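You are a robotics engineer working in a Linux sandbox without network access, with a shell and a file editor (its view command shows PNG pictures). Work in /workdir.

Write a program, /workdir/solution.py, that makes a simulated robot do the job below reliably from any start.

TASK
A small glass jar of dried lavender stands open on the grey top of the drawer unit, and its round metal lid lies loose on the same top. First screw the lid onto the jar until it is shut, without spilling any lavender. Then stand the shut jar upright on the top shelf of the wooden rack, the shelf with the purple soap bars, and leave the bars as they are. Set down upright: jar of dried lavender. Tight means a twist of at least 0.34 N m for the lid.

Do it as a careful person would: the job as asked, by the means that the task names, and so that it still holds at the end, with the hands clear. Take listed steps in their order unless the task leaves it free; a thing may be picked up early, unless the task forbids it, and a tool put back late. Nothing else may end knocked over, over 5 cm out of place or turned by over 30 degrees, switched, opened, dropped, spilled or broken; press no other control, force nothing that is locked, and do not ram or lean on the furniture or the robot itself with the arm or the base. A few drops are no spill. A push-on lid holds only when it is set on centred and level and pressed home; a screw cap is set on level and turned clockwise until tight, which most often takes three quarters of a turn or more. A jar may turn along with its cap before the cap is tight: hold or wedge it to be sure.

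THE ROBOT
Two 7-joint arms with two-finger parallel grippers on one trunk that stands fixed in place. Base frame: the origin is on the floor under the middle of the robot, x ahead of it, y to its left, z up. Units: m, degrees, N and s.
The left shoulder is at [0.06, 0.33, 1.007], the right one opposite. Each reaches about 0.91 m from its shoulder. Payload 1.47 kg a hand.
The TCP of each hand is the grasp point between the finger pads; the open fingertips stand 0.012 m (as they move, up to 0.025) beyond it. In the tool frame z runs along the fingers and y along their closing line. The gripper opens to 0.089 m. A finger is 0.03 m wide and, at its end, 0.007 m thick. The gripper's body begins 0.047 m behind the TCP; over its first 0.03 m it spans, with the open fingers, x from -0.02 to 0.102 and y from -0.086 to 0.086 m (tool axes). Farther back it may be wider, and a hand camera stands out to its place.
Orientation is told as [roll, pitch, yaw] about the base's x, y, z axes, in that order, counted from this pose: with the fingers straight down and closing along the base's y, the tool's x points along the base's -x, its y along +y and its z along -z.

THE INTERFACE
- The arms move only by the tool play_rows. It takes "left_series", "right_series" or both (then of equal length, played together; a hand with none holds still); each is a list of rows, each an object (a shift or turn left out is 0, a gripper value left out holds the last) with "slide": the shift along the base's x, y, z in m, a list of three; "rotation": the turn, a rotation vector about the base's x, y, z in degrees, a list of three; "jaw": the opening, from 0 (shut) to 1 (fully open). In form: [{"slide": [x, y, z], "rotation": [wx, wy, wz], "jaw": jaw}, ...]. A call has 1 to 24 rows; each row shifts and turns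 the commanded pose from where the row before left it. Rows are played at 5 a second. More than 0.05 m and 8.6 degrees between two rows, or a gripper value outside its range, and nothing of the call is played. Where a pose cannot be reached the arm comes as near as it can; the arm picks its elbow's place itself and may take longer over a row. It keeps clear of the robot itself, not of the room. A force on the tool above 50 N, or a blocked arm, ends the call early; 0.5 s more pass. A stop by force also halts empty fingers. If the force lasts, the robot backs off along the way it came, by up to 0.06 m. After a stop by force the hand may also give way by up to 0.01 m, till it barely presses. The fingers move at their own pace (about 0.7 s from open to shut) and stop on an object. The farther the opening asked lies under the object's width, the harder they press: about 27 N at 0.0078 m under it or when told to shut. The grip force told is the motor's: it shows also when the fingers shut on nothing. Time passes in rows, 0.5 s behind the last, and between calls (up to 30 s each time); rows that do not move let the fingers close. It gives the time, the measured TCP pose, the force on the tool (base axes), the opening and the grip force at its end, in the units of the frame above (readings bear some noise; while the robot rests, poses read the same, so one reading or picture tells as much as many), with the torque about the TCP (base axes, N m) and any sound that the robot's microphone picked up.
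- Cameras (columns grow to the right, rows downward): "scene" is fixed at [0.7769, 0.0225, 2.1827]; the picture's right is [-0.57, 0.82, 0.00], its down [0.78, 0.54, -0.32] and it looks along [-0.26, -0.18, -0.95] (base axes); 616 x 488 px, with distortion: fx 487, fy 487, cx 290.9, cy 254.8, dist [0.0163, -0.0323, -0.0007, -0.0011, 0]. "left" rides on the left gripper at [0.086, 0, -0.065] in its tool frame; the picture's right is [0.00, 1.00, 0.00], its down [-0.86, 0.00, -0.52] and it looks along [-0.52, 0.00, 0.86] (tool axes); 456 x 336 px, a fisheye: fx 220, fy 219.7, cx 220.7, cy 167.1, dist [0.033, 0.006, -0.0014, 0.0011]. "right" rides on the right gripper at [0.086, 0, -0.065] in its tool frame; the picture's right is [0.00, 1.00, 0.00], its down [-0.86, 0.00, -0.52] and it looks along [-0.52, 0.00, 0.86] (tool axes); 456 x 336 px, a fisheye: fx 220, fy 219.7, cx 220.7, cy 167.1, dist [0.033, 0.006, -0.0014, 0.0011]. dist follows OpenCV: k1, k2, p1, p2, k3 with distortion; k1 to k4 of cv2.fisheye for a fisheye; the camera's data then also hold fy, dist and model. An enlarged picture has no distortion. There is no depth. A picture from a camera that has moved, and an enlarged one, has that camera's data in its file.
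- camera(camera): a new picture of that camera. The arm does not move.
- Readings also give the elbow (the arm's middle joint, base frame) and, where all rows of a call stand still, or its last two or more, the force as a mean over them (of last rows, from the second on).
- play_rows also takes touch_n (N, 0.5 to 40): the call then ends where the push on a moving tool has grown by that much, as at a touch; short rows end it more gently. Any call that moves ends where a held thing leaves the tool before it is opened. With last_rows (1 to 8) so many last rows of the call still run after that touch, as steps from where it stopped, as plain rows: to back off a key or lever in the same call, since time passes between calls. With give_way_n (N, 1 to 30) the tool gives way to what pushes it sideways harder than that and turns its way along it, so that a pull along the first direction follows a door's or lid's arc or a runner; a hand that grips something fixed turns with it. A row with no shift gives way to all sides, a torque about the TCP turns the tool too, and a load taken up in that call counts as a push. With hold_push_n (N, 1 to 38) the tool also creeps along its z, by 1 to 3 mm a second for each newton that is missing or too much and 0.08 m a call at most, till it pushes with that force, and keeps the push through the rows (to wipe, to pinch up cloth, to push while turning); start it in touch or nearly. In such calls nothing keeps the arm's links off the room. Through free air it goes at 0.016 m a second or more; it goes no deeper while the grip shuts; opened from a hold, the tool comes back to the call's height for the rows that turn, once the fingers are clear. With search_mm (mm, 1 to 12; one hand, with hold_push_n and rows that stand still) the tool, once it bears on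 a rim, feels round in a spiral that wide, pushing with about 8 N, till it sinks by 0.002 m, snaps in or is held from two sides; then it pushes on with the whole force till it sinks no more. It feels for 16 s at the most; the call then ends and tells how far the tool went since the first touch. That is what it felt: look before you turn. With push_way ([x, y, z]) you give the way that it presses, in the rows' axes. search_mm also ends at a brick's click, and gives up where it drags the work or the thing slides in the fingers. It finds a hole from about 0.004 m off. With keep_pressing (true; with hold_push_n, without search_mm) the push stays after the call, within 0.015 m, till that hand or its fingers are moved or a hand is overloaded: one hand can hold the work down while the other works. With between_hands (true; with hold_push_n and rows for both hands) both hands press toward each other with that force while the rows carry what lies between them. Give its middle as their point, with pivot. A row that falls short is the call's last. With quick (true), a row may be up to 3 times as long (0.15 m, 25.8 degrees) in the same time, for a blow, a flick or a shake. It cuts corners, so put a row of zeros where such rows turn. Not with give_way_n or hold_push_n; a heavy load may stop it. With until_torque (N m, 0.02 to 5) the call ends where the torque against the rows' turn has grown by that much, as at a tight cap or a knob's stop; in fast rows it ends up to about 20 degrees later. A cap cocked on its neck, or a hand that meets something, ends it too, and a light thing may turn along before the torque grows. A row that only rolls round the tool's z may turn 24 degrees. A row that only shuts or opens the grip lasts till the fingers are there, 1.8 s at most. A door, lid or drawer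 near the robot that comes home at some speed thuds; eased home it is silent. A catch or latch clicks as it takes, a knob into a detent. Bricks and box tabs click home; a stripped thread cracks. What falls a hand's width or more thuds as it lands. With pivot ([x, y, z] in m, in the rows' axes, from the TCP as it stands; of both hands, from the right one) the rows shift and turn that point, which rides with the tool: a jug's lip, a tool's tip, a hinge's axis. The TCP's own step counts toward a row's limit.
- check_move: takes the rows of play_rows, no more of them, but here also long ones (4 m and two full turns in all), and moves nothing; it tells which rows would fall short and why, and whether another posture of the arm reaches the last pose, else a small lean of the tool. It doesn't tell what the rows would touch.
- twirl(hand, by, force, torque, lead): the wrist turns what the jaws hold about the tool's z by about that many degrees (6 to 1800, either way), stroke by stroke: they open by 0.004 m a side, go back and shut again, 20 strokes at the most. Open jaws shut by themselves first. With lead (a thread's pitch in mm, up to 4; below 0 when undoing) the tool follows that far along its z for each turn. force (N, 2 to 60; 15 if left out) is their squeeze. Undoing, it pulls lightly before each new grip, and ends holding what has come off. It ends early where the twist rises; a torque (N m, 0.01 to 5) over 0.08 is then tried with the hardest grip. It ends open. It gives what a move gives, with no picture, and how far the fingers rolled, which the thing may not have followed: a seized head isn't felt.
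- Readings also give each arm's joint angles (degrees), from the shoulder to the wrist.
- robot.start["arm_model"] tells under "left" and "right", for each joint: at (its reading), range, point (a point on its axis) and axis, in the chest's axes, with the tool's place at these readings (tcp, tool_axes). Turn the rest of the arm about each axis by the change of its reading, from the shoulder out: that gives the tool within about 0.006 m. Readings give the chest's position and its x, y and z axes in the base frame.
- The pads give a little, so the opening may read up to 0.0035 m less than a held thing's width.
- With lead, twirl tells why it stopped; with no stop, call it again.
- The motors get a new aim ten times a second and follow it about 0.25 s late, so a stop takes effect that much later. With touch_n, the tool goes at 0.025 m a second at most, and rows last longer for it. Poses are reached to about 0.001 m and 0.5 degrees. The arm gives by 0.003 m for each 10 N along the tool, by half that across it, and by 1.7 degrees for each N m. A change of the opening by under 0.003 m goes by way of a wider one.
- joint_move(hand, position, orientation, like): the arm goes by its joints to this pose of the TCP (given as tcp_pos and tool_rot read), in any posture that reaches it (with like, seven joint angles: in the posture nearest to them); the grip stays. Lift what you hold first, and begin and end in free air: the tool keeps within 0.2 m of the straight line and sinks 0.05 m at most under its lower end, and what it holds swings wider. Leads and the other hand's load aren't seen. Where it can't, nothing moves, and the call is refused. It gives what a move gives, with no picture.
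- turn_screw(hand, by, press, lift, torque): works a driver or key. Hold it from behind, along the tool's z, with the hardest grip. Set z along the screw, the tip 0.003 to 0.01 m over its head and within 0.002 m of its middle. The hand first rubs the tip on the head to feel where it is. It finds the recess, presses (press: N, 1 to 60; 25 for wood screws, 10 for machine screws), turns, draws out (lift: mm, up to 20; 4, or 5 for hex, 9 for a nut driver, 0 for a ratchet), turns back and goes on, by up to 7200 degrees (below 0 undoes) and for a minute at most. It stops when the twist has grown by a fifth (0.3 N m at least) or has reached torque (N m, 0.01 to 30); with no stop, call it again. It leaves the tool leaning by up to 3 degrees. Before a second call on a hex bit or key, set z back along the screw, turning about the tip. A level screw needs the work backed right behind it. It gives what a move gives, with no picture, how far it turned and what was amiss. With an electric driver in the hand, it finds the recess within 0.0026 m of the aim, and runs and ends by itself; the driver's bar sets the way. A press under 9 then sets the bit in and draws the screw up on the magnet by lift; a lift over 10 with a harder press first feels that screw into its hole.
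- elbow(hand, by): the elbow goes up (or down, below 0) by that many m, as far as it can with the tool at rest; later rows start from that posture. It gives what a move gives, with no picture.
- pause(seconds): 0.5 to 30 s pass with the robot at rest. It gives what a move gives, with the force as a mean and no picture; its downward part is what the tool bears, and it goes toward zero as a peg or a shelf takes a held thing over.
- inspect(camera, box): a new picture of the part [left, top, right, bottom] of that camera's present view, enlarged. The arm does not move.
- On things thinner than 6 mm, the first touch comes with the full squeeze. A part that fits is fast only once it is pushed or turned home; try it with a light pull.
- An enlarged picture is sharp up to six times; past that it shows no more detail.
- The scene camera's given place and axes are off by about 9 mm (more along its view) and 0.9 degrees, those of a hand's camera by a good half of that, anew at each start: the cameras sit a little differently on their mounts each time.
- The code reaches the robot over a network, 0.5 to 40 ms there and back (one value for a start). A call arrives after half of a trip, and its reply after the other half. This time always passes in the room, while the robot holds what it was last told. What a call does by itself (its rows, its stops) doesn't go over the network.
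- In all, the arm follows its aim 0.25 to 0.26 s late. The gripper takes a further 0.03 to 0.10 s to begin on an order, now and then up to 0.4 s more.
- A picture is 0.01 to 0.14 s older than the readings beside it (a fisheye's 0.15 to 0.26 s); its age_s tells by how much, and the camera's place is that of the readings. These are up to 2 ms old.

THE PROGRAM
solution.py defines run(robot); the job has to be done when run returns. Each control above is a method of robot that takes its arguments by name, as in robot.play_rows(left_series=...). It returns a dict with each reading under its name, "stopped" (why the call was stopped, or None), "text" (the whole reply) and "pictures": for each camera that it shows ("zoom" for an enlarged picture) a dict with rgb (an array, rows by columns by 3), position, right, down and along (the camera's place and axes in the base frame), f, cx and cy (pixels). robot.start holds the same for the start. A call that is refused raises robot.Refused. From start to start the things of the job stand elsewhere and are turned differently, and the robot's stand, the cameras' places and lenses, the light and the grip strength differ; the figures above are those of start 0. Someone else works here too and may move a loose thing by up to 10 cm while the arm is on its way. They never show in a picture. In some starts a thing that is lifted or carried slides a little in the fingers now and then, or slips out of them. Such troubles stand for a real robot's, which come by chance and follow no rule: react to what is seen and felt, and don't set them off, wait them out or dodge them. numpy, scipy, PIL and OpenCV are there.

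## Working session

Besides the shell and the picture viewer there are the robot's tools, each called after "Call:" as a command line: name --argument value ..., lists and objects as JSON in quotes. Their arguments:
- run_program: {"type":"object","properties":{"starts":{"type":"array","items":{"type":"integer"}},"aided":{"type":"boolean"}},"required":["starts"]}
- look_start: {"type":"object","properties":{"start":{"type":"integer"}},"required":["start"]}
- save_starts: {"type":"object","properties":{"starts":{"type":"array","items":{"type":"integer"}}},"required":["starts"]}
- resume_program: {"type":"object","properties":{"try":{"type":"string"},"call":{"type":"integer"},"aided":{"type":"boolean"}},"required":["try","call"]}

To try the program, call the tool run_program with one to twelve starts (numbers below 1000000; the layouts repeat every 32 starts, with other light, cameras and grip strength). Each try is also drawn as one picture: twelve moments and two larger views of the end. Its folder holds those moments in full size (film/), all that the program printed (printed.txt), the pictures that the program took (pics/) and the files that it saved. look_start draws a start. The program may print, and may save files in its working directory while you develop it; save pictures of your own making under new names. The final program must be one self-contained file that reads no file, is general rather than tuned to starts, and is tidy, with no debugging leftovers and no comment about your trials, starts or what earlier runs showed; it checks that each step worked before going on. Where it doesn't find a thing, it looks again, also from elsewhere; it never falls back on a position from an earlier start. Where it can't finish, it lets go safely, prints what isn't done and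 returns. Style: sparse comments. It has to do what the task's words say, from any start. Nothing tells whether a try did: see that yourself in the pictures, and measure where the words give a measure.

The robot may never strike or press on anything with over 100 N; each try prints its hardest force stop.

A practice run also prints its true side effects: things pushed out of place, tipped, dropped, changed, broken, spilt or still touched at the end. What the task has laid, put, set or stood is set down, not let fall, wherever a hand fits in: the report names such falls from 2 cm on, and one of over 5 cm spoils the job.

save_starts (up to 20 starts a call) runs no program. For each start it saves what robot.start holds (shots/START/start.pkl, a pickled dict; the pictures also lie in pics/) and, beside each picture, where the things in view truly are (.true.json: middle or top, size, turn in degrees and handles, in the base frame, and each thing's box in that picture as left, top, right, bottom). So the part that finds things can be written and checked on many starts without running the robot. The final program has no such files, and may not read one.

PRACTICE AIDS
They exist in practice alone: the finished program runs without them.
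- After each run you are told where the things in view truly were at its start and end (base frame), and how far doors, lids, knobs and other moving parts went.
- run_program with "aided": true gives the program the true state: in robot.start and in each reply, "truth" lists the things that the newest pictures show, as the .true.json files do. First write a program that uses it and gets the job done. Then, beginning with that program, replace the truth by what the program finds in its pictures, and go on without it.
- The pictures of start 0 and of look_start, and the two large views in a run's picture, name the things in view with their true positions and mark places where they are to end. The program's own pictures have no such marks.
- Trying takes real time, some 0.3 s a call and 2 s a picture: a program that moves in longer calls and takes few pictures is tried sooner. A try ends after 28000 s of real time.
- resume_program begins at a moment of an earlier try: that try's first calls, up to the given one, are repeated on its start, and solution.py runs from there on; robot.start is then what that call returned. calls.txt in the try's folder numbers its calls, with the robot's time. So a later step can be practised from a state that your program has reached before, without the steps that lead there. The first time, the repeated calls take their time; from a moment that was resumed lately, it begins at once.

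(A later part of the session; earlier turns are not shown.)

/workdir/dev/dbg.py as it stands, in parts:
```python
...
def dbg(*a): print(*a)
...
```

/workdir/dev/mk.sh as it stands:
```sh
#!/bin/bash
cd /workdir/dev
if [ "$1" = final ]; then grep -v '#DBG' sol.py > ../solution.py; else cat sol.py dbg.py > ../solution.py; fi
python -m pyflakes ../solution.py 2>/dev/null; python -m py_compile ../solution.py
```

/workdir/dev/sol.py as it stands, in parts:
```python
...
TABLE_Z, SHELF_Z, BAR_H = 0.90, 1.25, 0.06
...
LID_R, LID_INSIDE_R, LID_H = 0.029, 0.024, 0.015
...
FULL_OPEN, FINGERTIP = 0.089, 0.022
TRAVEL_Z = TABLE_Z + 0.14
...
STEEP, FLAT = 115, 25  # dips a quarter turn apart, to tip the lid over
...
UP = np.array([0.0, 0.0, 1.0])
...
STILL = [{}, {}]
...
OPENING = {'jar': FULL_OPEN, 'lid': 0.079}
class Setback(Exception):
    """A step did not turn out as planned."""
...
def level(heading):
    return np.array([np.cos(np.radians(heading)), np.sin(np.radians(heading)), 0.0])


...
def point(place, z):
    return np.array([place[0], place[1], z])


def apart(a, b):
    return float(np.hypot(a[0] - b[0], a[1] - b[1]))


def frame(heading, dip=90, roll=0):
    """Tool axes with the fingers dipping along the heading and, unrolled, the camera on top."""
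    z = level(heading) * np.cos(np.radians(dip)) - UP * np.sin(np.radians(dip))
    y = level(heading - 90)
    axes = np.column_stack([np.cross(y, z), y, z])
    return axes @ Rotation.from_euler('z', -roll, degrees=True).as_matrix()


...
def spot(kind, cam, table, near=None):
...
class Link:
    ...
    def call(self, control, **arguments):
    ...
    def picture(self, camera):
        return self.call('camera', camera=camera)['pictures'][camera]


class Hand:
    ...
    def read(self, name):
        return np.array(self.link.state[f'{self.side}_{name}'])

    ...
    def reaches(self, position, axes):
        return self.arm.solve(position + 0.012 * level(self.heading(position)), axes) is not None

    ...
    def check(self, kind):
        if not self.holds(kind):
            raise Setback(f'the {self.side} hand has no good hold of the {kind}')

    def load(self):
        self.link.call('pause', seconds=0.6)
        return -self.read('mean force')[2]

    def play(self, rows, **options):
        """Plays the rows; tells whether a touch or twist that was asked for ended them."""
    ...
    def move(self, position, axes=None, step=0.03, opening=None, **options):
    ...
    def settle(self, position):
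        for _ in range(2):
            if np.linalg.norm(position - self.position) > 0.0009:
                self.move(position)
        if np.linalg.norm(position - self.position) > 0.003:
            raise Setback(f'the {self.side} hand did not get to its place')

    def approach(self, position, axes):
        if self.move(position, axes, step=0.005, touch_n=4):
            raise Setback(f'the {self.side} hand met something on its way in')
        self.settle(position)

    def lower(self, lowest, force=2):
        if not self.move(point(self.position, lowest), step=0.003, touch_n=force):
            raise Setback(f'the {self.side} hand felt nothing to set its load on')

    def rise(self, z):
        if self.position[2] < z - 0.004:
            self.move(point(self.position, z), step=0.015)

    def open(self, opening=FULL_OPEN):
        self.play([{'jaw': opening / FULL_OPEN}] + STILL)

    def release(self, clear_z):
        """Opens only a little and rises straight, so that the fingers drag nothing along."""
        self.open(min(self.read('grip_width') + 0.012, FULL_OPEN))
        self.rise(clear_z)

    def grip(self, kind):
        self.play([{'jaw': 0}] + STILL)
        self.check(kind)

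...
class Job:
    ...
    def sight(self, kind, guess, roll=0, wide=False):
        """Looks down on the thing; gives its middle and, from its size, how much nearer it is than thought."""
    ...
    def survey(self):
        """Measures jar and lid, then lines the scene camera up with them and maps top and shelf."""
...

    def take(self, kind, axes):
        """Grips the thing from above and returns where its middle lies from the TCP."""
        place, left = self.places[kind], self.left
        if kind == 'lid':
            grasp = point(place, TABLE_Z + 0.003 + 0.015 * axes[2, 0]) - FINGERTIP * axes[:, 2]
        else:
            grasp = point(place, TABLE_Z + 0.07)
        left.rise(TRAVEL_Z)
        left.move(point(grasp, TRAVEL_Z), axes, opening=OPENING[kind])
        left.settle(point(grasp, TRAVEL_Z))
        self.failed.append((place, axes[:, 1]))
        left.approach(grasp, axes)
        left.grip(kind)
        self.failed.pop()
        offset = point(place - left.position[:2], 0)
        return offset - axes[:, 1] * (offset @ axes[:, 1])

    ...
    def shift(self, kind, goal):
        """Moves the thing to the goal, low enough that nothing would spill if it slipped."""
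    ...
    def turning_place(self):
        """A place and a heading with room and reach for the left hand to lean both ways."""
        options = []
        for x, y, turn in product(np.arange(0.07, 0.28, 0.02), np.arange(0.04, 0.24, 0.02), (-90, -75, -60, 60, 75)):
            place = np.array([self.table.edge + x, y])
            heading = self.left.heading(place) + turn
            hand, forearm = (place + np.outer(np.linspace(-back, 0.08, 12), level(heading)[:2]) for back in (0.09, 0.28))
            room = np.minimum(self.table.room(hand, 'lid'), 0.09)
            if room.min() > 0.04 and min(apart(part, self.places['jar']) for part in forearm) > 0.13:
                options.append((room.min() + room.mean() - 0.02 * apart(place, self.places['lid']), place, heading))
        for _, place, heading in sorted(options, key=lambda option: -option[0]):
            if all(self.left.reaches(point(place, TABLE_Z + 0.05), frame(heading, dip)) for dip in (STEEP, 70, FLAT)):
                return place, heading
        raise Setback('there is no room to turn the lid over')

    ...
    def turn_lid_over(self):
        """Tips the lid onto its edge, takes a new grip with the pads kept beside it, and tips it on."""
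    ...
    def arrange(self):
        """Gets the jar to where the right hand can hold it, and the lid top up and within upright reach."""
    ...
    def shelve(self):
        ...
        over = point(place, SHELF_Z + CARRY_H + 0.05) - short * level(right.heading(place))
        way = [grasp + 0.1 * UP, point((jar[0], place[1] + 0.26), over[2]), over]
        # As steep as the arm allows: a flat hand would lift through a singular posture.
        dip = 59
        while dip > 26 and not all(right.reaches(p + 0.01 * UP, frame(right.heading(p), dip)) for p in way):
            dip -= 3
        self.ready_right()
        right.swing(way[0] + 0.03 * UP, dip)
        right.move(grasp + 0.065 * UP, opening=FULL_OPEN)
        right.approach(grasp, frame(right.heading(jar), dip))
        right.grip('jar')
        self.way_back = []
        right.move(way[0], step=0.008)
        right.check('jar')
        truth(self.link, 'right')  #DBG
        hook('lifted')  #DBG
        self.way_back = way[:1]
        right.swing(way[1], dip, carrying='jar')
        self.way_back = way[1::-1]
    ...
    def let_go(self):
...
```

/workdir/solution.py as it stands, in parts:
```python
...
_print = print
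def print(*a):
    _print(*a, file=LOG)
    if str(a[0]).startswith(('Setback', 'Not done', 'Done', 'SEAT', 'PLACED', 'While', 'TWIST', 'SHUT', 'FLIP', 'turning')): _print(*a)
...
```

```bash
cd /workdir/runs; for d in 035_start323 035_start326; do echo == $d; sed -n '/FLIPPED/,/Setback/p' $d/log.txt | grep -v "T jar\|spot\|asked" | cut -c1-190 | tail -19; done; sed -n '/Setback/,/SEAT/p' 035_start323/log.txt | grep -B1 "out of reach" | cut -c1-200;  sed -n '/turning/,/Setback/p' 035_start335/log.txt | grep -v "T jar\|spot\|asked" | cut -c1-190 | sed -n '1,/Setback/p' | tail -8
```

```text
== 035_start323
102 p l 146.7 [0.6198, 0.1203, 0.9288] [0.2, -25.1, -140.7] [ 5 42 13 65 12 89 53] w 0.0795 0.1 [-0.01, -0.48, -0.05] [-0.01, 0.0, -0.01]
103 p l 147.8 [0.6203, 0.1191, 0.9296] [0.2, -25.1, -140.7] [ 5 42 13 65 12 89 53] w 0.0795 0.0 [0.06, -0.68, 0.3] [0.04, 0.02, 0.0]
104 p l 149.1 [0.6207, 0.119, 0.9299] [-0.2, -25.2, -140.6] [ 5 42 13 64 12 90 53] w 0.0576 28.0 [0.25, 0.0, -0.02] [0.01, -0.02, -0.01]
      T lid [0.618, 0.117, 0.908] yaw 2.0 tilt 180 [0.9, 0.915]
106 p l 150.6 [0.6212, 0.1196, 0.9601] [-0.2, -25.3, -140.6] [ 5 42 13 59 12 94 55] w 0.0576 27.9 [-0.16, 0.21, 0.02] [0.02, 0.02, -0.03]
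107 p l 153.9 [0.6204, 0.1188, 0.9589] [0.1, 65.1, -140.9] [ 43  21  -5 110 -76  64 124] w 0.0576 27.3 [-0.14, 0.32, 0.08] [0.03, 0.02, 0.01]
108 p l 156.8 [0.6218, 0.1186, 0.9314] [0.2, 65.1, -140.9] [ 43  24  -5 110 -77  63 128] w 0.0576 27.7 [0.2, 0.6, 0.0] [0.04, -0.03, 0.0]
109 p l 158.1 [0.6208, 0.119, 0.9314] [0.2, 65.1, -140.9] [ 43  23  -5 110 -78  63 128] w 0.0656 0.0 [0.07, -0.03, 0.15] [0.01, -0.01, -0.02]
      T lid [0.669, 0.154, 0.907] yaw 4.0 tilt 180 [0.9, 0.915]
111 p l 159.6 [0.6272, 0.1242, 0.9407] [0.2, 42.2, -140.3] [ 32  19  -1 106 -52  53 103] w 0.0656 0.1 [-0.05, -0.11, 0.27] [0.03, -0.03, 0.0]
      T lid [0.669, 0.154, 0.907] yaw 4.0 tilt 180 [0.9, 0.915]
113 p l 161.1 [0.6367, 0.1325, 0.9443] [-0.2, 20.3, -140.6] [ 21  22   4  96 -24  56  77] w 0.0656 0.1 [-0.04, -0.32, -0.17] [-0.02, -0.02, -0.01]
      T lid [0.669, 0.154, 0.907] yaw 4.0 tilt 180 [0.9, 0.915]
115 p l 162.7 [0.6446, 0.1382, 0.942] [0.2, -2.5, -140.7] [11 31  9 78 -3 72 59] w 0.0656 0.2 [0.04, -0.12, 0.08] [-0.01, 0.02, 0.02]
      T lid [0.669, 0.154, 0.907] yaw 4.0 tilt 180 [0.9, 0.915]
117 p l 164.2 [0.6515, 0.1448, 0.9331] [0.0, -25.0, -140.7] [ 4 51 13 48 10 97 53] w 0.0656 0.0 [-0.13, 0.05, 0.07] [0.01, 0.01, -0.01]
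      T lid [0.669, 0.154, 0.907] yaw 4.0 tilt 180 [0.9, 0.915]
119 p l 166.1 [0.6515, 0.1448, 0.9327] [0.0, -25.0, -140.7] [ 4 51 13 48 10 97 53] w 0.0 23.0 [-0.1, -0.1, -0.02] [-0.03, 0.03, -0.03]
Setback: the left hand has no good hold of the lid.
== 035_start326
161 p l 245.2 [0.5684, 0.1627, 0.9293] [0.1, -25.0, -138.4] [ 2 27 10 88 16 81 48] w 0.0792 0.0 [0.06, 0.24, 0.17] [0.04, 0.02, 0.0]
162 p l 246.3 [0.5674, 0.1625, 0.9291] [0.1, -25.0, -138.4] [ 2 26 10 88 16 81 48] w 0.0792 0.1 [-0.2, -0.16, 0.09] [0.0, 0.0, -0.06]
163 p l 247.6 [0.5663, 0.1625, 0.9293] [0.1, -25.0, -138.4] [ 2 26 10 89 16 81 48] w 0.0565 27.1 [-0.15, 0.28, -0.21] [0.0, -0.02, 0.0]
      T lid [0.565, 0.161, 0.908] yaw -10.0 tilt 180 [0.9, 0.915]
165 p l 249.1 [0.5671, 0.1622, 0.9605] [0.1, -25.0, -138.4] [ 2 25 10 85 16 85 50] w 0.0565 26.4 [-0.21, -0.01, 0.29] [-0.01, 0.01, 0.01]
166 p l 252.4 [0.567, 0.1619, 0.9589] [-0.2, 64.9, -138.8] [ 30  11  10 123 -78  68 129] w 0.0565 27.0 [0.15, 0.36, -0.05] [0.01, -0.04, 0.01]
167 p l 255.2 [0.5664, 0.1619, 0.9311] [-0.2, 64.8, -138.8] [ 30  14   9 123 -80  68 133] w 0.0565 27.2 [0.2, 0.4, 1.4] [-0.03, -0.02, 0.02]
168 p l 256.6 [0.5664, 0.1619, 0.9312] [-0.1, 64.8, -138.8] [ 30  14   9 123 -80  68 133] w 0.0654 0.1 [-0.06, 0.01, -0.02] [0.01, 0.0, 0.01]
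      T lid [0.611, 0.197, 0.907] yaw -24.0 tilt 180 [0.9, 0.915]
170 p l 258.1 [0.5732, 0.1678, 0.941] [-0.1, 42.5, -138.9] [ 22   8   9 120 -56  52 108] w 0.0654 0.0 [-0.11, -0.32, -0.09] [-0.05, -0.01, -0.03]
      T lid [0.611, 0.197, 0.907] yaw -24.0 tilt 180 [0.9, 0.915]
172 p l 259.6 [0.5815, 0.1746, 0.945] [-0.1, 19.9, -138.5] [ 14  10   9 112 -25  52  79] w 0.0654 0.0 [-0.18, -0.18, 0.05] [0.01, 0.01, 0.0]
      T lid [0.611, 0.197, 0.907] yaw -24.0 tilt 180 [0.9, 0.915]
174 p l 261.1 [0.5899, 0.1829, 0.9421] [-0.2, -2.3, -138.5] [ 6 18 10 98 -1 65 58] w 0.0654 0.0 [-0.53, 0.24, 0.03] [0.0, 0.0, 0.02]
      T lid [0.611, 0.197, 0.907] yaw -24.0 tilt 180 [0.9, 0.915]
176 p l 262.6 [0.5968, 0.1887, 0.9332] [0.4, -25.4, -139.2] [-2 32 12 79 13 86 47] w 0.0654 0.0 [0.23, 0.19, -0.24] [0.01, -0.03, -0.02]
      T lid [0.611, 0.197, 0.907] yaw -24.0 tilt 180 [0.9, 0.915]
178 p l 264.0 [0.5969, 0.1887, 0.9335] [0.4, -25.3, -139.2] [-2 32 12 79 13 86 47] w 0.0529 27.5 [0.32, 0.45, 0.1] [0.03, -0.04, 0.01]
Setback: the left hand has no good hold of the lid.
121 p l 168.9 [0.6506, 0.1447, 0.9902] [0.1, -25.0, -140.7] [  6  59  16  25   8 112  57] w 0.0119 0.1 [-0.8, 0.5, 0.2] [-0.02, 0.02, -0.01]
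   > left hand out of reach, approached as far as the arm can: row 5 (row 5: the arm is stretched; short by 0.01 m and 0.0 degrees)
--
123 p l 171.3 [0.6493, 0.1441, 0.9928] [0.0, -25.1, -140.7] [  6  60  16  23   7 113  57] w 0.0888 0.1 [0.0, -0.5, -0.1] [0.0, 0.04, 0.03]
   > left hand out of reach, approached as far as the arm can: row 1 (row 1: the arm is stretched; short by 0.009 m and 0.0 degrees)
--
168 p l 230.6 [0.6231, 0.106, 1.0382] [2.5, -19.8, -155.5] [  9  57  32  22 -10 116  51] w 0.0781 0.1 [-0.4, -0.5, -0.2] [-0.02, -0.03, 0.0]
   > left hand out of reach, approached as far as the arm can: row 8 (row 8: the arm is stretched; short by 0.01 m and 7.0 degrees)
--
185 p l 253.8 [0.6716, 0.1247, 0.9361] [0.1, -21.5, -141.8] [  7  64  22  25  -2 105  57] w 0.0658 0.1 [-0.5, -0.6, -0.4] [-0.01, 0.02, -0.02]
   > left hand out of reach, approached as far as the arm can: row 3 (row 3: the arm is stretched; short by 0.002 m and 3.0 degrees)
--
189 p l 256.2 [0.6696, 0.1254, 0.947] [0.2, -21.5, -141.7] [  7  64  22  22  -2 107  57] w 0.0575 27.7 [-0.1, 0.6, -0.4] [0.0, 0.0, 0.02]
   > left hand out of reach, approached as far as the arm can: row 2 (row 2: the arm is stretched; short by 0.012 m and 0.0 degrees)
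77 p l 113.6 [0.5942, 0.1897, 0.935] [0.1, -25.3, -138.8] [-14  34  29  80   5  85  53] w 0.0661 0.1 [-0.01, -0.21, 0.07] [0.01, 0.0, 0.01]
      T lid [0.583, 0.175, 0.929] yaw -48.0 tilt 90 [0.888, 0.97]
79 p l 115.5 [0.5944, 0.1896, 0.935] [0.1, -25.3, -138.8] [-14  34  29  80   5  85  53] w 0.0564 20.8 [-0.1, 0.0, -0.25] [0.01, 0.01, -0.02]
      T lid [0.58, 0.177, 0.93] yaw -47.0 tilt 91 [0.889, 0.97]
81 p l 116.9 [0.5949, 0.1896, 0.9603] [0.1, -25.3, -138.8] [-13  33  29  77   5  88  54] w 0.0564 20.9 [-0.34, 0.61, 0.14] [0.04, 0.02, 0.0]
82 p l 121.1 [0.595, 0.1893, 0.9596] [0.3, 65.1, -138.5] [ 14  12  22 122 -83  66 128] w 0.0001 16.2 [0.07, 0.15, 0.15] [0.0, -0.01, 0.0]
   > stopped in row 14 (left hand): the held thing left the tool; the commanded pose is now the measured one
Setback: the left hand was stopped: stopped in row 14 (left hand): the held thing left the tool; the commanded pose is now the measured one.
```

```bash
cd /workdir/dev; cat > exp_tip.py <<'E'

def experiment(self):
    left = self.left
    def lid():
        r = self.link.call('camera', camera='left')
        t = [t for t in r['truth'] if t['name'] == 'lid']
        return (np.array(t[0]['centre']), t[0]['tilt']) if t else (None, None)
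    home, heading = self.turning_place()
    for rep in range(7):
      for lean, back in ((0, 0), (3, 0), (3, 0.0008), (0, 0.0008), (-2, 0)):
        place, _ = self.sight('lid', self.places['lid'])
        self.places['lid'] = place
        if not self.inverted:
            self.turn_lid_over(); continue
        if apart(place, home) > 0.02:
            self.shift('lid', home); place, _ = self.sight('lid', home)
        steep, flat = frame(heading, STEEP), frame(heading, FLAT + lean)
        first = [0.015, 0, FINGERTIP] + steep.T @ (0.0045 * UP - 0.008 * level(heading))
        grasp = point(place, TABLE_Z + LID_H / 2) - steep @ first
        left.move(point(grasp, TRAVEL_Z), steep, opening=OPENING['lid'])
        left.approach(grasp, steep)
        left.grip('lid'); left.rise(TABLE_Z + 0.06); left.move(left.position, flat); left.check('lid')
        a = lid()[1]
        left.lower(TABLE_Z + 0.008, force=1.5)
        if back: left.play([{'slide': [0, 0, back]}] + STILL)
        b = lid()[1]
        f = left.load()
        left.open(0.066)
        c, t = lid()
        _print('EXP', lean, back, 'tilt', a, b, t, 'force', f)
        if t is not None and 60 < t < 120:
            left.grip('lid'); left.rise(TABLE_Z + 0.06); left.move(left.position, steep); left.lower(TABLE_Z + 0.008)
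            self.places['lid'] = (left.position + steep @ first)[:2]
            left.release(TRAVEL_Z)
        else:
            self.places['lid'] = place + 0.05 * level(heading)[:2]
            left.rise(TRAVEL_Z)
def run(robot):
    job = Job(robot)
    for _ in range(5):
        try:
            job.survey(); job.arrange(); experiment(job); break
        except Setback as s:
            print(f'Setback: {s}'); job.let_go()
E
python - <<'E'
s=open('sol.py').read()
a="""            if all(self.left.reaches(point(place, TABLE_Z + 0.05), frame(heading, dip)) for dip in (STEEP, 70, FLAT)):
"""
b="""            ahead = point(place, TABLE_Z + 0.1) + 0.04 * level(heading)
            if all(self.left.reaches(ahead, frame(heading, dip)) for dip in (STEEP, 70, FLAT)):
"""
assert a in s
open('sol.py','w').write(s.replace(a,b))
E
./mk.sh; cat exp_tip.py >> ../solution.py
```

```text
(no output)
```

Call:
run_program --starts '[323]' --aided true

```text
start 323: the program ran to its end; ended at 1588 s after 986 calls; force stops 0; side effects: none; picture: runs/036_start323/film.png
truly, at the start (base frame, m): jar of lavender middle [0.496, 0.211, 0.946], turned -81.0 degrees; top shelf of the curing rack top [0.74, -0.325, 1.25], turned -90.0 degrees; lavender soap bar middle [0.552, -0.36, 1.281], turned -95.0 degrees; lavender soap bar middle [0.623, -0.361, 1.281], turned -90.0 degrees; charcoal swirl soap bar middle [0.556, -0.358, 1.031], turned -91.0 degrees; charcoal swirl soap bar middle [0.55, -0.247, 1.031], turned -92.0 degrees; charcoal swirl soap bar middle [0.63, -0.36, 1.031], turned -85.0 degrees; charcoal swirl soap bar middle [0.622, -0.247, 1.031], turned -84.0 degrees; lavender soap bar middle [0.697, -0.254, 1.281], turned -95.0 degrees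; round charcoal soap middle [0.566, 0.306, 0.912], turned -20.0 degrees; round charcoal soap middle [0.566, 0.39, 0.912], turned -90.0 degrees; charcoal swirl soap bar middle [0.699, -0.254, 1.031], turned -87.0 degrees
truly, at the end (base frame, m): jar of lavender middle [0.501, 0.2, 0.946], turned -81.0 degrees; top shelf of the curing rack top [0.74, -0.325, 1.25], turned -90.0 degrees; lid middle [0.636, 0.118, 0.907], turned 37.0 degrees; round charcoal soap middle [0.646, 0.298, 0.912], turned 120.0 degrees; rubber stamp middle [0.696, -0.07, 0.939], turned -90.0 degrees; lavender soap bar middle [0.552, -0.36, 1.281], turned -95.0 degrees; round charcoal soap middle [0.566, 0.306, 0.912], turned -20.0 degrees; pen middle [0.546, -0.06, 0.905], turned -20.0 degrees; pad of batch records middle [0.786, 0.3, 0.904], turned -90.0 degrees; top base unit drawer middle [0.687, 0.17, 0.779], slid to 0.0 (shut 0.0, open 0.475); round charcoal soap middle [0.646, 0.382, 0.912], turned 50.0 degrees; lavender soap bar middle [0.623, -0.361, 1.281], turned -90.0 degrees; charcoal swirl soap bar middle [0.556, -0.358, 1.031], turned -91.0 degrees; round charcoal soap middle [0.566, 0.39, 0.912], turned -90.0 degrees; ink pad middle [0.92, 0.03, 0.908], turned -90.0 degrees; charcoal swirl soap bar middle [0.55, -0.247, 1.031], turned -92.0 degrees
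truly, parts that move: top base unit drawer slides from 0 (shut) to 475 (open) mm: 0 at the start, 0 to 0 on the way, 0 at the end; second base unit drawer slides from 0 (shut) to 475 (open) mm: 0 at the start, 0 to 0 on the way, 0 at the end
turning place [0.638 0.12 ] 55.02087384430824 -19.979126155691755
EXP 3 0 tilt 93 93 90 force -0.56
EXP 3 0.0008 tilt 94 94 180 force 0.08
EXP 0 0.0008 tilt 91 91 90 force -0.13
EXP -2 0 tilt 89 89 90 force -0.4
EXP 0 0 tilt 90 90 90 force -0.46
EXP 3 0 tilt 93 93 88 force -0.5
EXP 3 0.0008 tilt 93 93 180 force 0.03
EXP 0 0.0008 tilt 90 90 88 force 0.08
EXP -2 0 tilt 88 88 180 force -0.65
EXP 0 0 tilt 90 90 90 force -0.63
EXP 3 0 tilt 93 93 90 force -0.61
EXP 3 0.0008 tilt 93 94 90 force 0.08
EXP 0 0.0008 tilt 90 91 90 force -0.19
EXP -2 0 tilt 88 90 88 force -0.12
EXP 0 0 tilt 90 90 90 force -0.08
EXP 3 0 tilt 93 93 89 force -0.59
EXP 3 0.0008 tilt 93 93 180 force -0.31
EXP 0 0.0008 tilt 90 90 98 force -0.07
EXP -2 0 tilt 88 88 97 force -0.57
EXP 0 0 tilt 90 90 90 force -0.38
EXP 3 0 tilt 94 94 90 force -0.2
EXP 3 0.0008 tilt 93 93 180 force -0.03
EXP 0 0.0008 tilt 89 90 90 force 0.12
EXP -2 0 tilt 88 89 90 force -0.15
EXP 0 0 tilt 90 90 97 force -0.41
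EXP 3 0 tilt 93 93 93 force -0.32
EXP 3 0.0008 tilt 93 93 90 force 0.13
EXP 0 0.0008 tilt 91 91 90 force -0.03
EXP -2 0 tilt 88 88 90 force -0.69
EXP 0 0 tilt 90 90 90 force -0.6
EXP 3 0 tilt 94 94 180 force -0.42
EXP 3 0.0008 tilt 93 93 180 force -0.19
EXP 0 0.0008 tilt 90 90 90 force -0.05
EXP -2 0 tilt 88 88 90 force -0.27
```

```bash
cd /workdir/runs; for d in 0[23]*; do [ -f $d/printed.txt ] && grep -H "Setback" $d/printed.txt | grep -v INJECTED | cut -c1-135; done | sed 's/printed.txt:Setback//' | uniq -c | grep -v "lie ready" | head -70; ls -d 0[23]* | wc -l; grep -B12 -A8 "right hand has no good" 035_start335/log.txt | cut -c1-170
```

```text
      1 021_start204/: the jar did not stay put while it was measured.
      1 021_start205/: the jar is not at the work place.
      1 023_start193/: the jar touched something while it was carried.
      1 023_start207/: the jar touched something while it was carried.
      1 023_start211/: the right hand was stopped: stopped in row 13 (right hand): the held thing left the tool; the command
      9 023_start211/: the lid was not found.
      1 024_start197/: the right hand was stopped: stopped in row 14 (right hand): the held thing left the tool; the command
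      1 024_start197/: the right hand has no good hold of the jar.
      4 024_start197/: the jar is out of reach.
      1 024_start211/: the jar touched something while it was carried.
      1 024_start211/: the right hand has no good hold of the jar.
      1 024_start215/: the jar touched something while it was carried.
      1 024_start215/: the right hand has no good hold of the jar.
      1 024_start215/: the right hand was stopped: stopped in row 13 (right hand): the held thing left the tool; the command
      1 024_start215/: the cap was not found.
      1 024_start215/: the left hand has no good hold of the jar.
      1 024_start215/: the right hand was stopped: stopped in row 12 (right hand): the held thing left the tool; the command
      1 024_start216/: the jar touched something while it was carried.
      1 024_start216/: the left hand felt nothing to set its load on.
      1 024_start216/: the left hand has no good hold of the jar.
      2 029_start220/: the right hand has no good hold of the jar.
      1 029_start221/: the jar touched something while it was carried.
      1 029_start223/: the left hand was stopped: stopped in row 9 (left hand): the held thing left the tool; the commanded 
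      2 029_start223/: the lid was not found.
      1 029_start223/: the left hand felt nothing to set its load on.
      8 029_start223/: the lid was not found.
      1 030_start231/: the right hand was stopped: stopped in row 15 (right hand): the held thing left the tool; the command
      1 030_start247/: the jar touched something while it was carried.
      1 030_start247/: the right hand has no good hold of the jar.
      2 031_start321/: the jar touched something while it was carried.
      1 031_start321/: the right hand has no good hold of the jar.
      1 031_start321/: the right hand was stopped: stopped in row 12 (right hand): the held thing left the tool; the command
      1 031_start322/: the jar touched something while it was carried.
      1 031_start322/: the right hand has no good hold of the jar.
      1 031_start322/: the right hand was stopped: stopped in row 15 (right hand): the held thing left the tool; the command
      1 031_start326/: the left hand was stopped: stopped in row 10 (left hand): the held thing left the tool; the commanded
      1 031_start327/: the right hand was stopped: stopped in row 12 (right hand): the held thing left the tool; the command
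      1 031_start329/: the lid did not sit down on the neck.
      1 032_start322/: the jar touched something while it was carried.
      1 034_start326/: the left hand has no good hold of the lid.
      1 035_start323/: the left hand has no good hold of the lid.
      2 035_start326/: the jar slipped or touched something while it was carried.
      1 035_start326/: the left hand has no good hold of the lid.
      1 035_start335/: the left hand was stopped: stopped in row 14 (left hand): the held thing left the tool; the commanded
      1 035_start335/: the right hand has no good hold of the jar.
67
SHUT 1.3
235 p l 344.4 [0.3603, 0.3302, 1.2096] [-0.4, -0.1, 179.9] [ 22 -28 -13 102  -7 106   8] w 0.0696 0.1 [-0.36, 0.82, 0.37] [-0.01, -0.02, -0.05]
shelf place [ 0.55  -0.254]
237 j r 345.6 [0.3565, 0.1078, 1.0842] [-0.1, 57.1, -124.3] [ 56 -18   0 145  -2  -5   2] w 0.0887 0.2 [0.7, 0.4, -0.1] [0.0, -0.02, 0.01]
238 j r 346.9 [0.3999, 0.1724, 1.0895] [-0.1, 44.0, -124.3] [ 58  -2  -2 120   0  19   0] w 0.0887 0.1 [0.4, -0.5, 0.3] [-0.02, 0.03, -0.04]
239 j r 348.5 [0.4442, 0.2369, 1.0943] [-0.1, 30.8, -124.2] [57 18 -1 85  1 46  0] w 0.0887 0.1 [-0.3, 0.3, -0.9] [0.04, 0.02, 0.0]
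240 p r 350.0 [0.4445, 0.2356, 1.0286] [-0.1, 30.9, -124.2] [56 19 -1 94  0 36  0] w 0.0887 0.1 [-0.02, 0.01, -0.3] [-0.02, 0.02, 0.0]
241 p r 353.6 [0.4439, 0.2368, 0.9632] [-0.1, 30.9, -124.2] [ 56  23   0 100   0  26   0] w 0.0887 0.1 [0.1, 0.5, -0.13] [-0.01, 0.01, -0.02]
242 p r 354.7 [0.4441, 0.237, 0.9651] [-0.1, 30.9, -124.2] [ 56  23   0 100   0  27   0] w 0.0887 0.1 [-0.14, -0.1, -0.27] [0.01, 0.01, -0.02]
243 p r 355.8 [0.4443, 0.2355, 0.9639] [-0.1, 30.9, -124.2] [ 56  23   0 100   0  26   0] w 0.0887 0.1 [-0.28, -0.36, 0.04] [0.02, 0.03, 0.0]
244 p r 357.4 [0.4443, 0.2357, 0.9641] [0.0, 31.0, -124.1] [ 56  23   0 100   0  26   0] w 0.0666 21.0 [0.03, -0.04, 1.2] [-0.04, 0.04, 0.01]
245 p r 360.9 [0.444, 0.2361, 1.0637] [0.0, 30.9, -124.1] [55 18  0 90  0 41  0] w 0.0569 20.9 [0.01, -0.25, -1.73] [-0.03, 0.0, -0.02]
Setback: the right hand has no good hold of the jar.
246 p l 362.2 [0.3604, 0.33, 1.2094] [-0.4, -0.1, 179.8] [ 22 -28 -13 102  -7 106   8] w 0.0817 0.0 [0.18, 0.11, 0.13] [-0.03, -0.01, -0.01]
247 p l 363.6 [0.3604, 0.33, 1.2094] [-0.4, -0.1, 179.8] [ 22 -28 -13 102  -7 106   8] w 0.089 0.1 [-0.02, -0.13, 0.08] [0.03, -0.02, 0.0]
248 p r 369.1 [0.4451, 0.2358, 0.9974] [0.1, 30.9, -124.1] [55 21  1 97 -1 31  0] w 0.0569 20.5 [0.0, 0.6, 0.7] [0.01, -0.08, 0.0]
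   > stopped in row 24 (right hand): the force on the tool changed by as much as was asked; the commanded pose now lies on the row's line, as far along as the tool got
249 p r 370.4 [0.4451, 0.2357, 0.9974] [0.1, 30.9, -124.1] [55 21  1 97 -1 31  0] w 0.0687 0.0 [0.21, 0.12, 0.01] [-0.02, -0.03, 0.01]
250 p r 372.0 [0.4445, 0.2357, 1.0394] [0.1, 31.1, -124.1] [55 19  1 93 -1 37  0] w 0.0687 0.1 [-0.1, -0.07, 0.06] [0.0, 0.01, 0.05]
251 j r 372.9 [0.4324, 0.1678, 1.0611] [0.0, 25.3, -126.8] [ 53   9   1 100   0  46   0] w 0.0687 0.1 [-0.1, 0.7, 0.1] [-0.02, -0.01, 0.03]
252 j r 373.9 [0.4136, 0.1024, 1.0843] [-0.1, 18.9, -129.4] [ 51   1   0 103   0  57   0] w 0.0687 0.0 [-0.1, -0.1, 0.0] [-0.03, 0.03, 0.01]
```

```bash
cd /workdir/runs; for d in 023_start211 024_start197 024_start215; do echo == $d; grep "T jar" $d/log.txt | uniq | tail -4; done; grep -h "T jar" 0[23]*/log.txt | awk '{print $9}' | sort -n | uniq -c | tr '\n' ';'; echo; grep -h PLACED 0[23]*/printed.txt | awk '{printf "%s ", $2}'
```

```text
== 023_start211
      T jar [0.498, 0.081, 0.946] yaw 51.0 tilt 0 [0.9, 0.993]
      T jar [0.495, 0.078, 0.947] yaw 51.0 tilt 0 [0.9, 0.993]
      T jar [0.496, 0.078, 0.947] yaw 52.0 tilt 0 [0.9, 0.993]
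      T jar [0.496, 0.079, 0.946] yaw 56.0 tilt 0 [0.9, 0.993]
== 024_start197
      T jar [0.653, 0.219, 1.047] yaw -98.0 tilt 0 [1.001, 1.094]
      T jar [0.653, 0.219, 0.946] yaw -98.0 tilt 0 [0.9, 0.993]
      T jar [0.653, 0.22, 1.046] yaw -98.0 tilt 0 [1.0, 1.093]
      T jar [0.674, 0.154, 0.946] yaw -84.0 tilt 0 [0.9, 0.993]
== 024_start215
      T jar [0.46, 0.178, 0.946] yaw 31.0 tilt 0 [0.9, 0.993]
      T jar [0.459, 0.178, 0.947] yaw 32.0 tilt 0 [0.9, 0.993]
      T jar [0.456, 0.179, 0.946] yaw 37.0 tilt 0 [0.9, 0.993]
      T jar [0.457, 0.179, 0.947] yaw 37.0 tilt 0 [0.901, 0.994]
   1076 0;     17 1;      2 2;      1 3;      1 4;      1 5;      1 8;      1 9;      1 10;      1 11;
0.0004 -0.0001 0.0029 0.0003 0.0007 0.0002 0.0007 0.0003 0.0002 0.0001 0.015 0.012 -0.0005 0.0008 0.0003 0.0008 0.0014 0.0 -0.0007 0.0 -0.0004 0.0006 0.0124 -0.0001 0.0006 0.0025 -0.0002 0.0004 0.0008 0.0 0.0 0.001 0.0075 0.0001 -0.0003 -0.0003 -0.0008 0.0098 0.0003 0.0176 -0.0005 0.0055 0.0005 0.0076 -0.0013 0.0002 
```

```bash
cd /workdir; python - <<'E'
import glob,re,json,numpy as np
true={}
for k in range(32):
    for f in glob.glob(f'shots/{k}/pics/*scene*.true.json'):
        d=json.load(open(f)); d=d if isinstance(d,list) else d.get('things',d)
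        true[k]={t['name']:t for t in d}
n=0
for d in sorted(glob.glob('runs/0[23]*')):
    try: L=open(d+'/log.txt').read()
    except: continue
    s=int(d.split('start')[1]); 
    pre=L.split('shift')[0].split('SEAT')[0]
    for nm,key in (('jar','jar of lavender'),('lid','lid')):
        P=[np.array(eval(m)) for m in re.findall(r'T %s (\[.*?\])'%nm,pre)]
        P=[p for p in P if p[2]<0.95]
        t=true.get(s%32,{}).get(key)
        if t is not None and P:
            n+=1
            e=max(np.linalg.norm(p[:2]-np.array(t['centre'][:2])) for p in P)
            if e>0.003: print(d,nm,t['centre'],P[0],P[-1])
print(n)
E
grep -h -B3 -A12 "did not stay put" runs/021_start204/log.txt | cut -c1-150 | grep -v "^[0-9]" | head -8
```

```text
51
      T jar [0.445, 0.111, 0.946] yaw -39.0 tilt 0 [0.9, 0.993]
      T lid [0.57, 0.004, 0.907] yaw -90.0 tilt 0 [0.9, 0.915]
calibrate [445.5551 108.7838  -1.7944   1.8341] [-0.3725  0.523  -0.6422  0.1108  1.0147 -0.6338]
Setback: the jar did not stay put while it was measured.
   spot_lid [0.57  0.004] 0.064
   spot_lid [0.568 0.006] 0.123
   spot_lid [0.57  0.004] 0.117
   fit lid [0.57  0.004] [0.5705 0.0039] 0.0291 0.98
```

```bash
cd /workdir/dev; python - <<'E'
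s=open('sol.py').read()
def rep(a,b):
    global s
    assert s.count(a)==1,(a,s.count(a))
    s=s.replace(a,b)
rep("""    def take(self, kind, axes):
""","""    def confirm(self, hand, kind):
        \"\"\"A last look before the fingers go down, in case the thing has been moved meanwhile.\"\"\"
        place = self.places[kind]
        seen = spot('cap' if self.capped else kind, self.link.picture(hand.side), self.table, place)
        dbg('CONFIRM', hand.side, kind, self.capped, None if seen is None else np.round(seen - place, 3))  #DBG
        if seen is not None and apart(seen, place) > 0.025:
            raise Setback(f'the {kind} is no longer where it was')

    def take(self, kind, axes):
""")
rep("""        left.settle(point(grasp, TRAVEL_Z))
""","""        left.settle(point(grasp, TRAVEL_Z))
        self.confirm(left, kind)
""")
rep("""        right.move(grasp + 0.065 * UP, opening=FULL_OPEN)
""","""        right.move(grasp + 0.065 * UP, opening=FULL_OPEN)
        self.confirm(right, 'jar')
""")
open('sol.py','w').write(s)
d=open('dbg.py').read()
d=d.replace("'FLIP',","'FLIP', 'CONFIRM',")
open('dbg.py','w').write(d)
E
./mk.sh; echo "FAULTS += ['lid in hand','seated','stroke','lifted','over shelf']" >> ../solution.py
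```

```text
(no output)
```

Call:
run_program --starts '[341,357,332,338]' --aided true

```text
start 341: the program ran to its end; ended at 566 s after 401 calls; force stops 0; side effects: none; picture: runs/037_start341/film.png
truly, at the start (base frame, m): jar of lavender middle [0.529, 0.226, 0.946], turned -5.0 degrees; top shelf of the curing rack top [0.79, -0.325, 1.25], turned -90.0 degrees; lavender soap bar middle [0.602, -0.36, 1.281], turned -95.0 degrees; charcoal swirl soap bar middle [0.606, -0.358, 1.031], turned -91.0 degrees; charcoal swirl soap bar middle [0.6, -0.247, 1.031], turned -92.0 degrees; lavender soap bar middle [0.673, -0.361, 1.281], turned -90.0 degrees; charcoal swirl soap bar middle [0.672, -0.247, 1.031], turned -84.0 degrees; charcoal swirl soap bar middle [0.68, -0.36, 1.031], turned -85.0 degrees; round charcoal soap middle [0.59, 0.361, 0.912], turned -20.0 degrees; round charcoal soap middle [0.59, 0.445, 0.912], turned -90.0 degrees; lavender soap bar middle [0.747, -0.254, 1.281], turned -95.0 degrees
truly, at the end (base frame, m): jar of lavender middle [0.655, -0.238, 1.296], turned -44.0 degrees; top shelf of the curing rack top [0.79, -0.325, 1.25], turned -90.0 degrees; lid middle [0.655, -0.238, 1.339], turned 26.0 degrees; lavender soap bar middle [0.602, -0.36, 1.281], turned -95.0 degrees; lavender soap bar middle [0.673, -0.361, 1.281], turned -90.0 degrees; lavender soap bar middle [0.747, -0.254, 1.281], turned -95.0 degrees; lavender soap bar middle [0.826, -0.253, 1.281], turned -93.0 degrees; lavender soap bar middle [0.83, -0.36, 1.281], turned -90.0 degrees; lavender soap bar middle [0.895, -0.25, 1.281], turned -88.0 degrees; charcoal swirl soap bar middle [0.6, -0.247, 1.031], turned -92.0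 degrees; lavender soap bar middle [0.91, -0.36, 1.28], turned -90.0 degrees; charcoal swirl soap bar middle [0.606, -0.358, 1.031], turned -91.0 degrees; round charcoal soap middle [0.59, 0.361, 0.912], turned -20.0 degrees; charcoal swirl soap bar middle [0.68, -0.36, 1.031], turned -85.0 degrees; round charcoal soap middle [0.59, 0.445, 0.912], turned -90.0 degrees; round charcoal soap middle [0.67, 0.353, 0.912], turned 120.0 degrees
truly, parts that move: top base unit drawer slides from 0 (shut) to 475 (open) mm: 0 at the start, 0 to 0 on the way, 0 at the end; second base unit drawer slides from 0 (shut) to 475 (open) mm: 0 at the start, 0 to 0 on the way, 0 at the end
CONFIRM left jar False [0.008 0.004]
CONFIRM left lid False None
CONFIRM left lid False None
Setback: INJECTED lid in hand.
CONFIRM left lid False None
SEAT 0 -0.1
SEAT slid -8.7
Setback: INJECTED seated.
Setback: INJECTED stroke.
TWIST 0.52 249
SHUT 0.0
CONFIRM right jar True [ 0.008 -0.004]
Setback: INJECTED lifted.
CONFIRM right jar True [ 0.008 -0.004]
Setback: INJECTED over shelf.
CONFIRM right jar True [ 0.01  -0.004]
PLACED 0.0005 50
Done: the lid is tight and the jar stands on the top shelf.

start 357: the program ran to its end; ended at 739 s after 516 calls; force stops 0; side effects: none; picture: runs/037_start357/film.png
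truly, at the start (base frame, m): jar of lavender middle [0.626, 0.233, 0.946], turned -91.0 degrees; top shelf of the curing rack top [0.89, -0.325, 1.25], turned -90.0 degrees; lavender soap bar middle [0.702, -0.36, 1.281], turned -95.0 degrees; charcoal swirl soap bar middle [0.706, -0.358, 1.031], turned -91.0 degrees; charcoal swirl soap bar middle [0.7, -0.247, 1.031], turned -92.0 degrees
truly, at the end (base frame, m): jar of lavender middle [0.764, -0.231, 1.296], turned -127.0 degrees; top shelf of the curing rack top [0.89, -0.325, 1.25], turned -90.0 degrees; lid middle [0.764, -0.231, 1.339], turned 58.0 degrees; lavender soap bar middle [0.702, -0.36, 1.281], turned -95.0 degrees; lavender soap bar middle [0.773, -0.361, 1.281], turned -90.0 degrees; lavender soap bar middle [0.847, -0.254, 1.281], turned -95.0 degrees; lavender soap bar middle [0.926, -0.253, 1.281], turned -93.0 degrees; lavender soap bar middle [0.93, -0.36, 1.281], turned -90.0 degrees; lavender soap bar middle [0.995, -0.25, 1.281], turned -88.0 degrees; charcoal swirl soap bar middle [0.7, -0.247, 1.031], turned -92.0 degrees; lavender soap bar middle [1.01, -0.36, 1.28], turned -90.0 degrees; charcoal swirl soap bar middle [0.772, -0.247, 1.031], turned -84.0 degrees; charcoal swirl soap bar middle [0.706, -0.358, 1.031], turned -91.0 degrees; charcoal swirl soap bar middle [0.78, -0.36, 1.031], turned -85.0 degrees; charcoal swirl soap bar middle [0.849, -0.254, 1.031], turned -87.0 degrees; charcoal swirl soap bar middle [0.93, -0.245, 1.031], turned -90.0 degrees
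truly, parts that move: top base unit drawer slides from 0 (shut) to 475 (open) mm: 0 at the start, 0 to 0 on the way, 0 at the end; second base unit drawer slides from 0 (shut) to 475 (open) mm: 0 at the start, 0 to 0 on the way, 0 at the end
CONFIRM left jar False [0.015 0.   ]
CONFIRM left lid False [ 0.004 -0.004]
CONFIRM left lid False None
Setback: INJECTED lid in hand.
CONFIRM left jar False [ 0.008 -0.014]
CONFIRM left lid False [-0.004 -0.004]
SEAT 0 -9.2
SEAT 1 -17.3
SEAT slid -0.1
Setback: INJECTED seated.
CONFIRM left jar True [-0.002 -0.006]
Setback: INJECTED stroke.
TWIST 0.48 249
SHUT -1.3
CONFIRM right jar True [-0.002 -0.002]
Setback: INJECTED lifted.
CONFIRM right jar True [-0.004  0.   ]
Setback: the right hand was stopped: stopped in row 15 (right hand): the held thing left the tool; the commanded pose is now the measured one.
CONFIRM left jar True [-0.002 -0.008]
CONFIRM right jar True [-0.002 -0.002]
Setback: the right hand was stopped: stopped in row 15 (right hand): the held thing left the tool; the commanded pose is now the measured one.
CONFIRM right jar True [-0.002  0.   ]
Setback: INJECTED over shelf.
CONFIRM right jar True [-0.002 -0.002]
PLACED 0.0089 35
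Done: the lid is tight and the jar stands on the top shelf.

start 332: the program ran to its end; ended at 488 s after 420 calls; force stops 0; side effects: none; picture: runs/037_start332/film.png
truly, at the start (base frame, m): jar of lavender middle [0.445, 0.111, 0.946], turned -39.0 degrees; top shelf of the curing rack top [0.69, -0.325, 1.25], turned -90.0 degrees; lavender soap bar middle [0.502, -0.36, 1.281], turned -95.0 degrees; lavender soap bar middle [0.573, -0.361, 1.281], turned -90.0 degrees; charcoal swirl soap bar middle [0.506, -0.358, 1.031], turned -91.0 degrees; charcoal swirl soap bar middle [0.5, -0.247, 1.031], turned -92.0 degrees; charcoal swirl soap bar middle [0.58, -0.36, 1.031], turned -85.0 degrees; charcoal swirl soap bar middle [0.572, -0.247, 1.031], turned -84.0 degrees; lavender soap bar middle [0.647, -0.254, 1.281], turned -95.0 degrees; round charcoal soap middle [0.49, 0.364, 0.912], turned -90.0 degrees; round charcoal soap middle [0.49, 0.28, 0.912], turned -20.0 degrees; charcoal swirl soap bar middle [0.649, -0.254, 1.031], turned -87.0 degrees; round charcoal soap middle [0.57, 0.356, 0.912], turned 50.0 degrees; round charcoal soap middle [0.57, 0.272, 0.912], turned 120.0 degrees; lavender soap bar middle [0.73, -0.36, 1.281], turned -90.0 degrees; lavender soap bar middle [0.726, -0.253, 1.281], turned -93.0 degrees
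truly, at the end (base frame, m): jar of lavender middle [0.455, 0.181, 0.946], turned -40.0 degrees; top shelf of the curing rack top [0.69, -0.325, 1.25], turned -90.0 degrees; lavender soap bar middle [0.502, -0.36, 1.281], turned -95.0 degrees; lavender soap bar middle [0.573, -0.361, 1.281], turned -90.0 degrees; charcoal swirl soap bar middle [0.506, -0.358, 1.031], turned -91.0 degrees; charcoal swirl soap bar middle [0.5, -0.247, 1.031], turned -92.0 degrees; charcoal swirl soap bar middle [0.58, -0.36, 1.031], turned -85.0 degrees; charcoal swirl soap bar middle [0.572, -0.247, 1.031], turned -84.0 degrees; round charcoal soap middle [0.49, 0.364, 0.912], turned -90.0 degrees; round charcoal soap middle [0.49, 0.28, 0.912], turned -20.0 degrees; lavender soap bar middle [0.647, -0.254, 1.281], turned -95.0 degrees; round charcoal soap middle [0.57, 0.356, 0.912], turned 50.0 degrees; round charcoal soap middle [0.57, 0.272, 0.912], turned 120.0 degrees; charcoal swirl soap bar middle [0.649, -0.254, 1.031], turned -87.0 degrees; lavender soap bar middle [0.73, -0.36, 1.281], turned -90.0 degrees; lavender soap bar middle [0.726, -0.253, 1.281], turned -93.0 degrees
truly, parts that move: top base unit drawer slides from 0 (shut) to 475 (open) mm: 0 at the start, 0 to 0 on the way, 0 at the end
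CONFIRM left jar False [ 0.008 -0.003]
CONFIRM left lid False [-0.124 -0.1  ]
Setback: the lid is no longer where it was.
CONFIRM left lid False [-0.126 -0.1  ]
Setback: the lid is no longer where it was.
CONFIRM left lid False [-0.124 -0.1  ]
Setback: the lid is no longer where it was.
CONFIRM left lid False [-0.126 -0.096]
Setback: the lid is no longer where it was.
CONFIRM left lid False [-0.124 -0.1  ]
Setback: the lid is no longer where it was.
CONFIRM left lid False [-0.124 -0.1  ]
Setback: the lid is no longer where it was.
CONFIRM left lid False [-0.126 -0.098]
Setback: the lid is no longer where it was.
CONFIRM left lid False [-0.124 -0.098]
Setback: the lid is no longer where it was.
CONFIRM left lid False [-0.128 -0.096]
Setback: the lid is no longer where it was.
CONFIRM left lid False [-0.122 -0.1  ]
Setback: the lid is no longer where it was.
CONFIRM left lid False [-0.13  -0.096]
Setback: the lid is no longer where it was.
CONFIRM left lid False [-0.128 -0.096]
Setback: the lid is no longer where it was.
Not done: the lid is not screwed tight, and the jar is not on the top shelf.

start 338: the program ran to its end; ended at 686 s after 502 calls; force stops 0; side effects: lavender jar/cap on the floor; lavender jar broken; spilled 8 ml or g; spilled 8 ml, and the words allow no drop; lavender jar was dropped, not set down; something was spilt; picture: runs/037_start338/film.png
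truly, at the start (base frame, m): jar of lavender middle [0.485, 0.079, 0.946], turned 7.0 degrees; top shelf of the curing rack top [0.74, -0.325, 1.25], turned -90.0 degrees; lavender soap bar middle [0.552, -0.36, 1.281], turned -95.0 degrees; lavender soap bar middle [0.623, -0.361, 1.281], turned -90.0 degrees; charcoal swirl soap bar middle [0.556, -0.358, 1.031], turned -91.0 degrees; charcoal swirl soap bar middle [0.55, -0.247, 1.031], turned -92.0 degrees; charcoal swirl soap bar middle [0.63, -0.36, 1.031], turned -85.0 degrees; charcoal swirl soap bar middle [0.622, -0.247, 1.031], turned -84.0 degrees; round charcoal soap middle [0.524, 0.306, 0.912], turned -20.0 degrees; round charcoal soap middle [0.524, 0.39, 0.912], turned -90.0 degrees; lavender soap bar middle [0.697, -0.254, 1.281], turned -95.0 degrees; round charcoal soap middle [0.604, 0.298, 0.912], turned 120.0 degrees; round charcoal soap middle [0.604, 0.382, 0.912], turned 50.0 degrees; charcoal swirl soap bar middle [0.699, -0.254, 1.031], turned -87.0 degrees
truly, at the end (base frame, m): jar of lavender middle [7.466, -0.551, -59.971], turned 35.0 degrees; top shelf of the curing rack top [0.74, -0.325, 1.25], turned -90.0 degrees; lavender soap bar middle [0.552, -0.36, 1.281], turned -95.0 degrees; lavender soap bar middle [0.623, -0.361, 1.281], turned -90.0 degrees; charcoal swirl soap bar middle [0.556, -0.358, 1.031], turned -91.0 degrees; charcoal swirl soap bar middle [0.55, -0.247, 1.031], turned -92.0 degrees; round charcoal soap middle [0.524, 0.306, 0.912], turned -20.0 degrees; round charcoal soap middle [0.524, 0.39, 0.912], turned -90.0 degrees; charcoal swirl soap bar middle [0.63, -0.36, 1.031], turned -85.0 degrees; charcoal swirl soap bar middle [0.622, -0.247, 1.031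], turned -84.0 degrees; lavender soap bar middle [0.697, -0.254, 1.281], turned -95.0 degrees; round charcoal soap middle [0.604, 0.298, 0.912], turned 120.0 degrees; round charcoal soap middle [0.604, 0.382, 0.912], turned 50.0 degrees; charcoal swirl soap bar middle [0.699, -0.254, 1.031], turned -87.0 degrees
truly, parts that move: top base unit drawer slides from 0 (shut) to 475 (open) mm: 0 at the start, 0 to 0 on the way, 0 at the end; second base unit drawer slides from 0 (shut) to 475 (open) mm: 0 at the start, 0 to 0 on the way, 0 at the end
CONFIRM left jar False [0.007 0.008]
CONFIRM left lid False None
Setback: INJECTED lid in hand.
CONFIRM left lid False None
SEAT 0 -3.3
SEAT slid -11.5
Setback: INJECTED seated.
Setback: INJECTED stroke.
TWIST 0.49 249
SHUT 0.0
CONFIRM right jar True [0.008 0.006]
Setback: INJECTED lifted.
CONFIRM right jar True [0.006 0.006]
Setback: INJECTED over shelf.
CONFIRM right jar True [0.006 0.006]
Setback: the right hand was stopped: stopped in row 10 (right hand): the held thing left the tool; the commanded pose is now the measured one.
CONFIRM left jar True [ 0.006 -0.004]
CONFIRM right jar True [0.006 0.006]
Setback: the right hand was stopped: stopped in row 15 (right hand): the held thing left the tool; the commanded pose is now the measured one.
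Setback: the lid was not found.
Setback: the lid was not found.
Setback: the lid was not found.
Setback: the lid was not found.
Setback: the lid was not found.
Not done: the lid is tight, but the jar is not seen standing on the top shelf.
```

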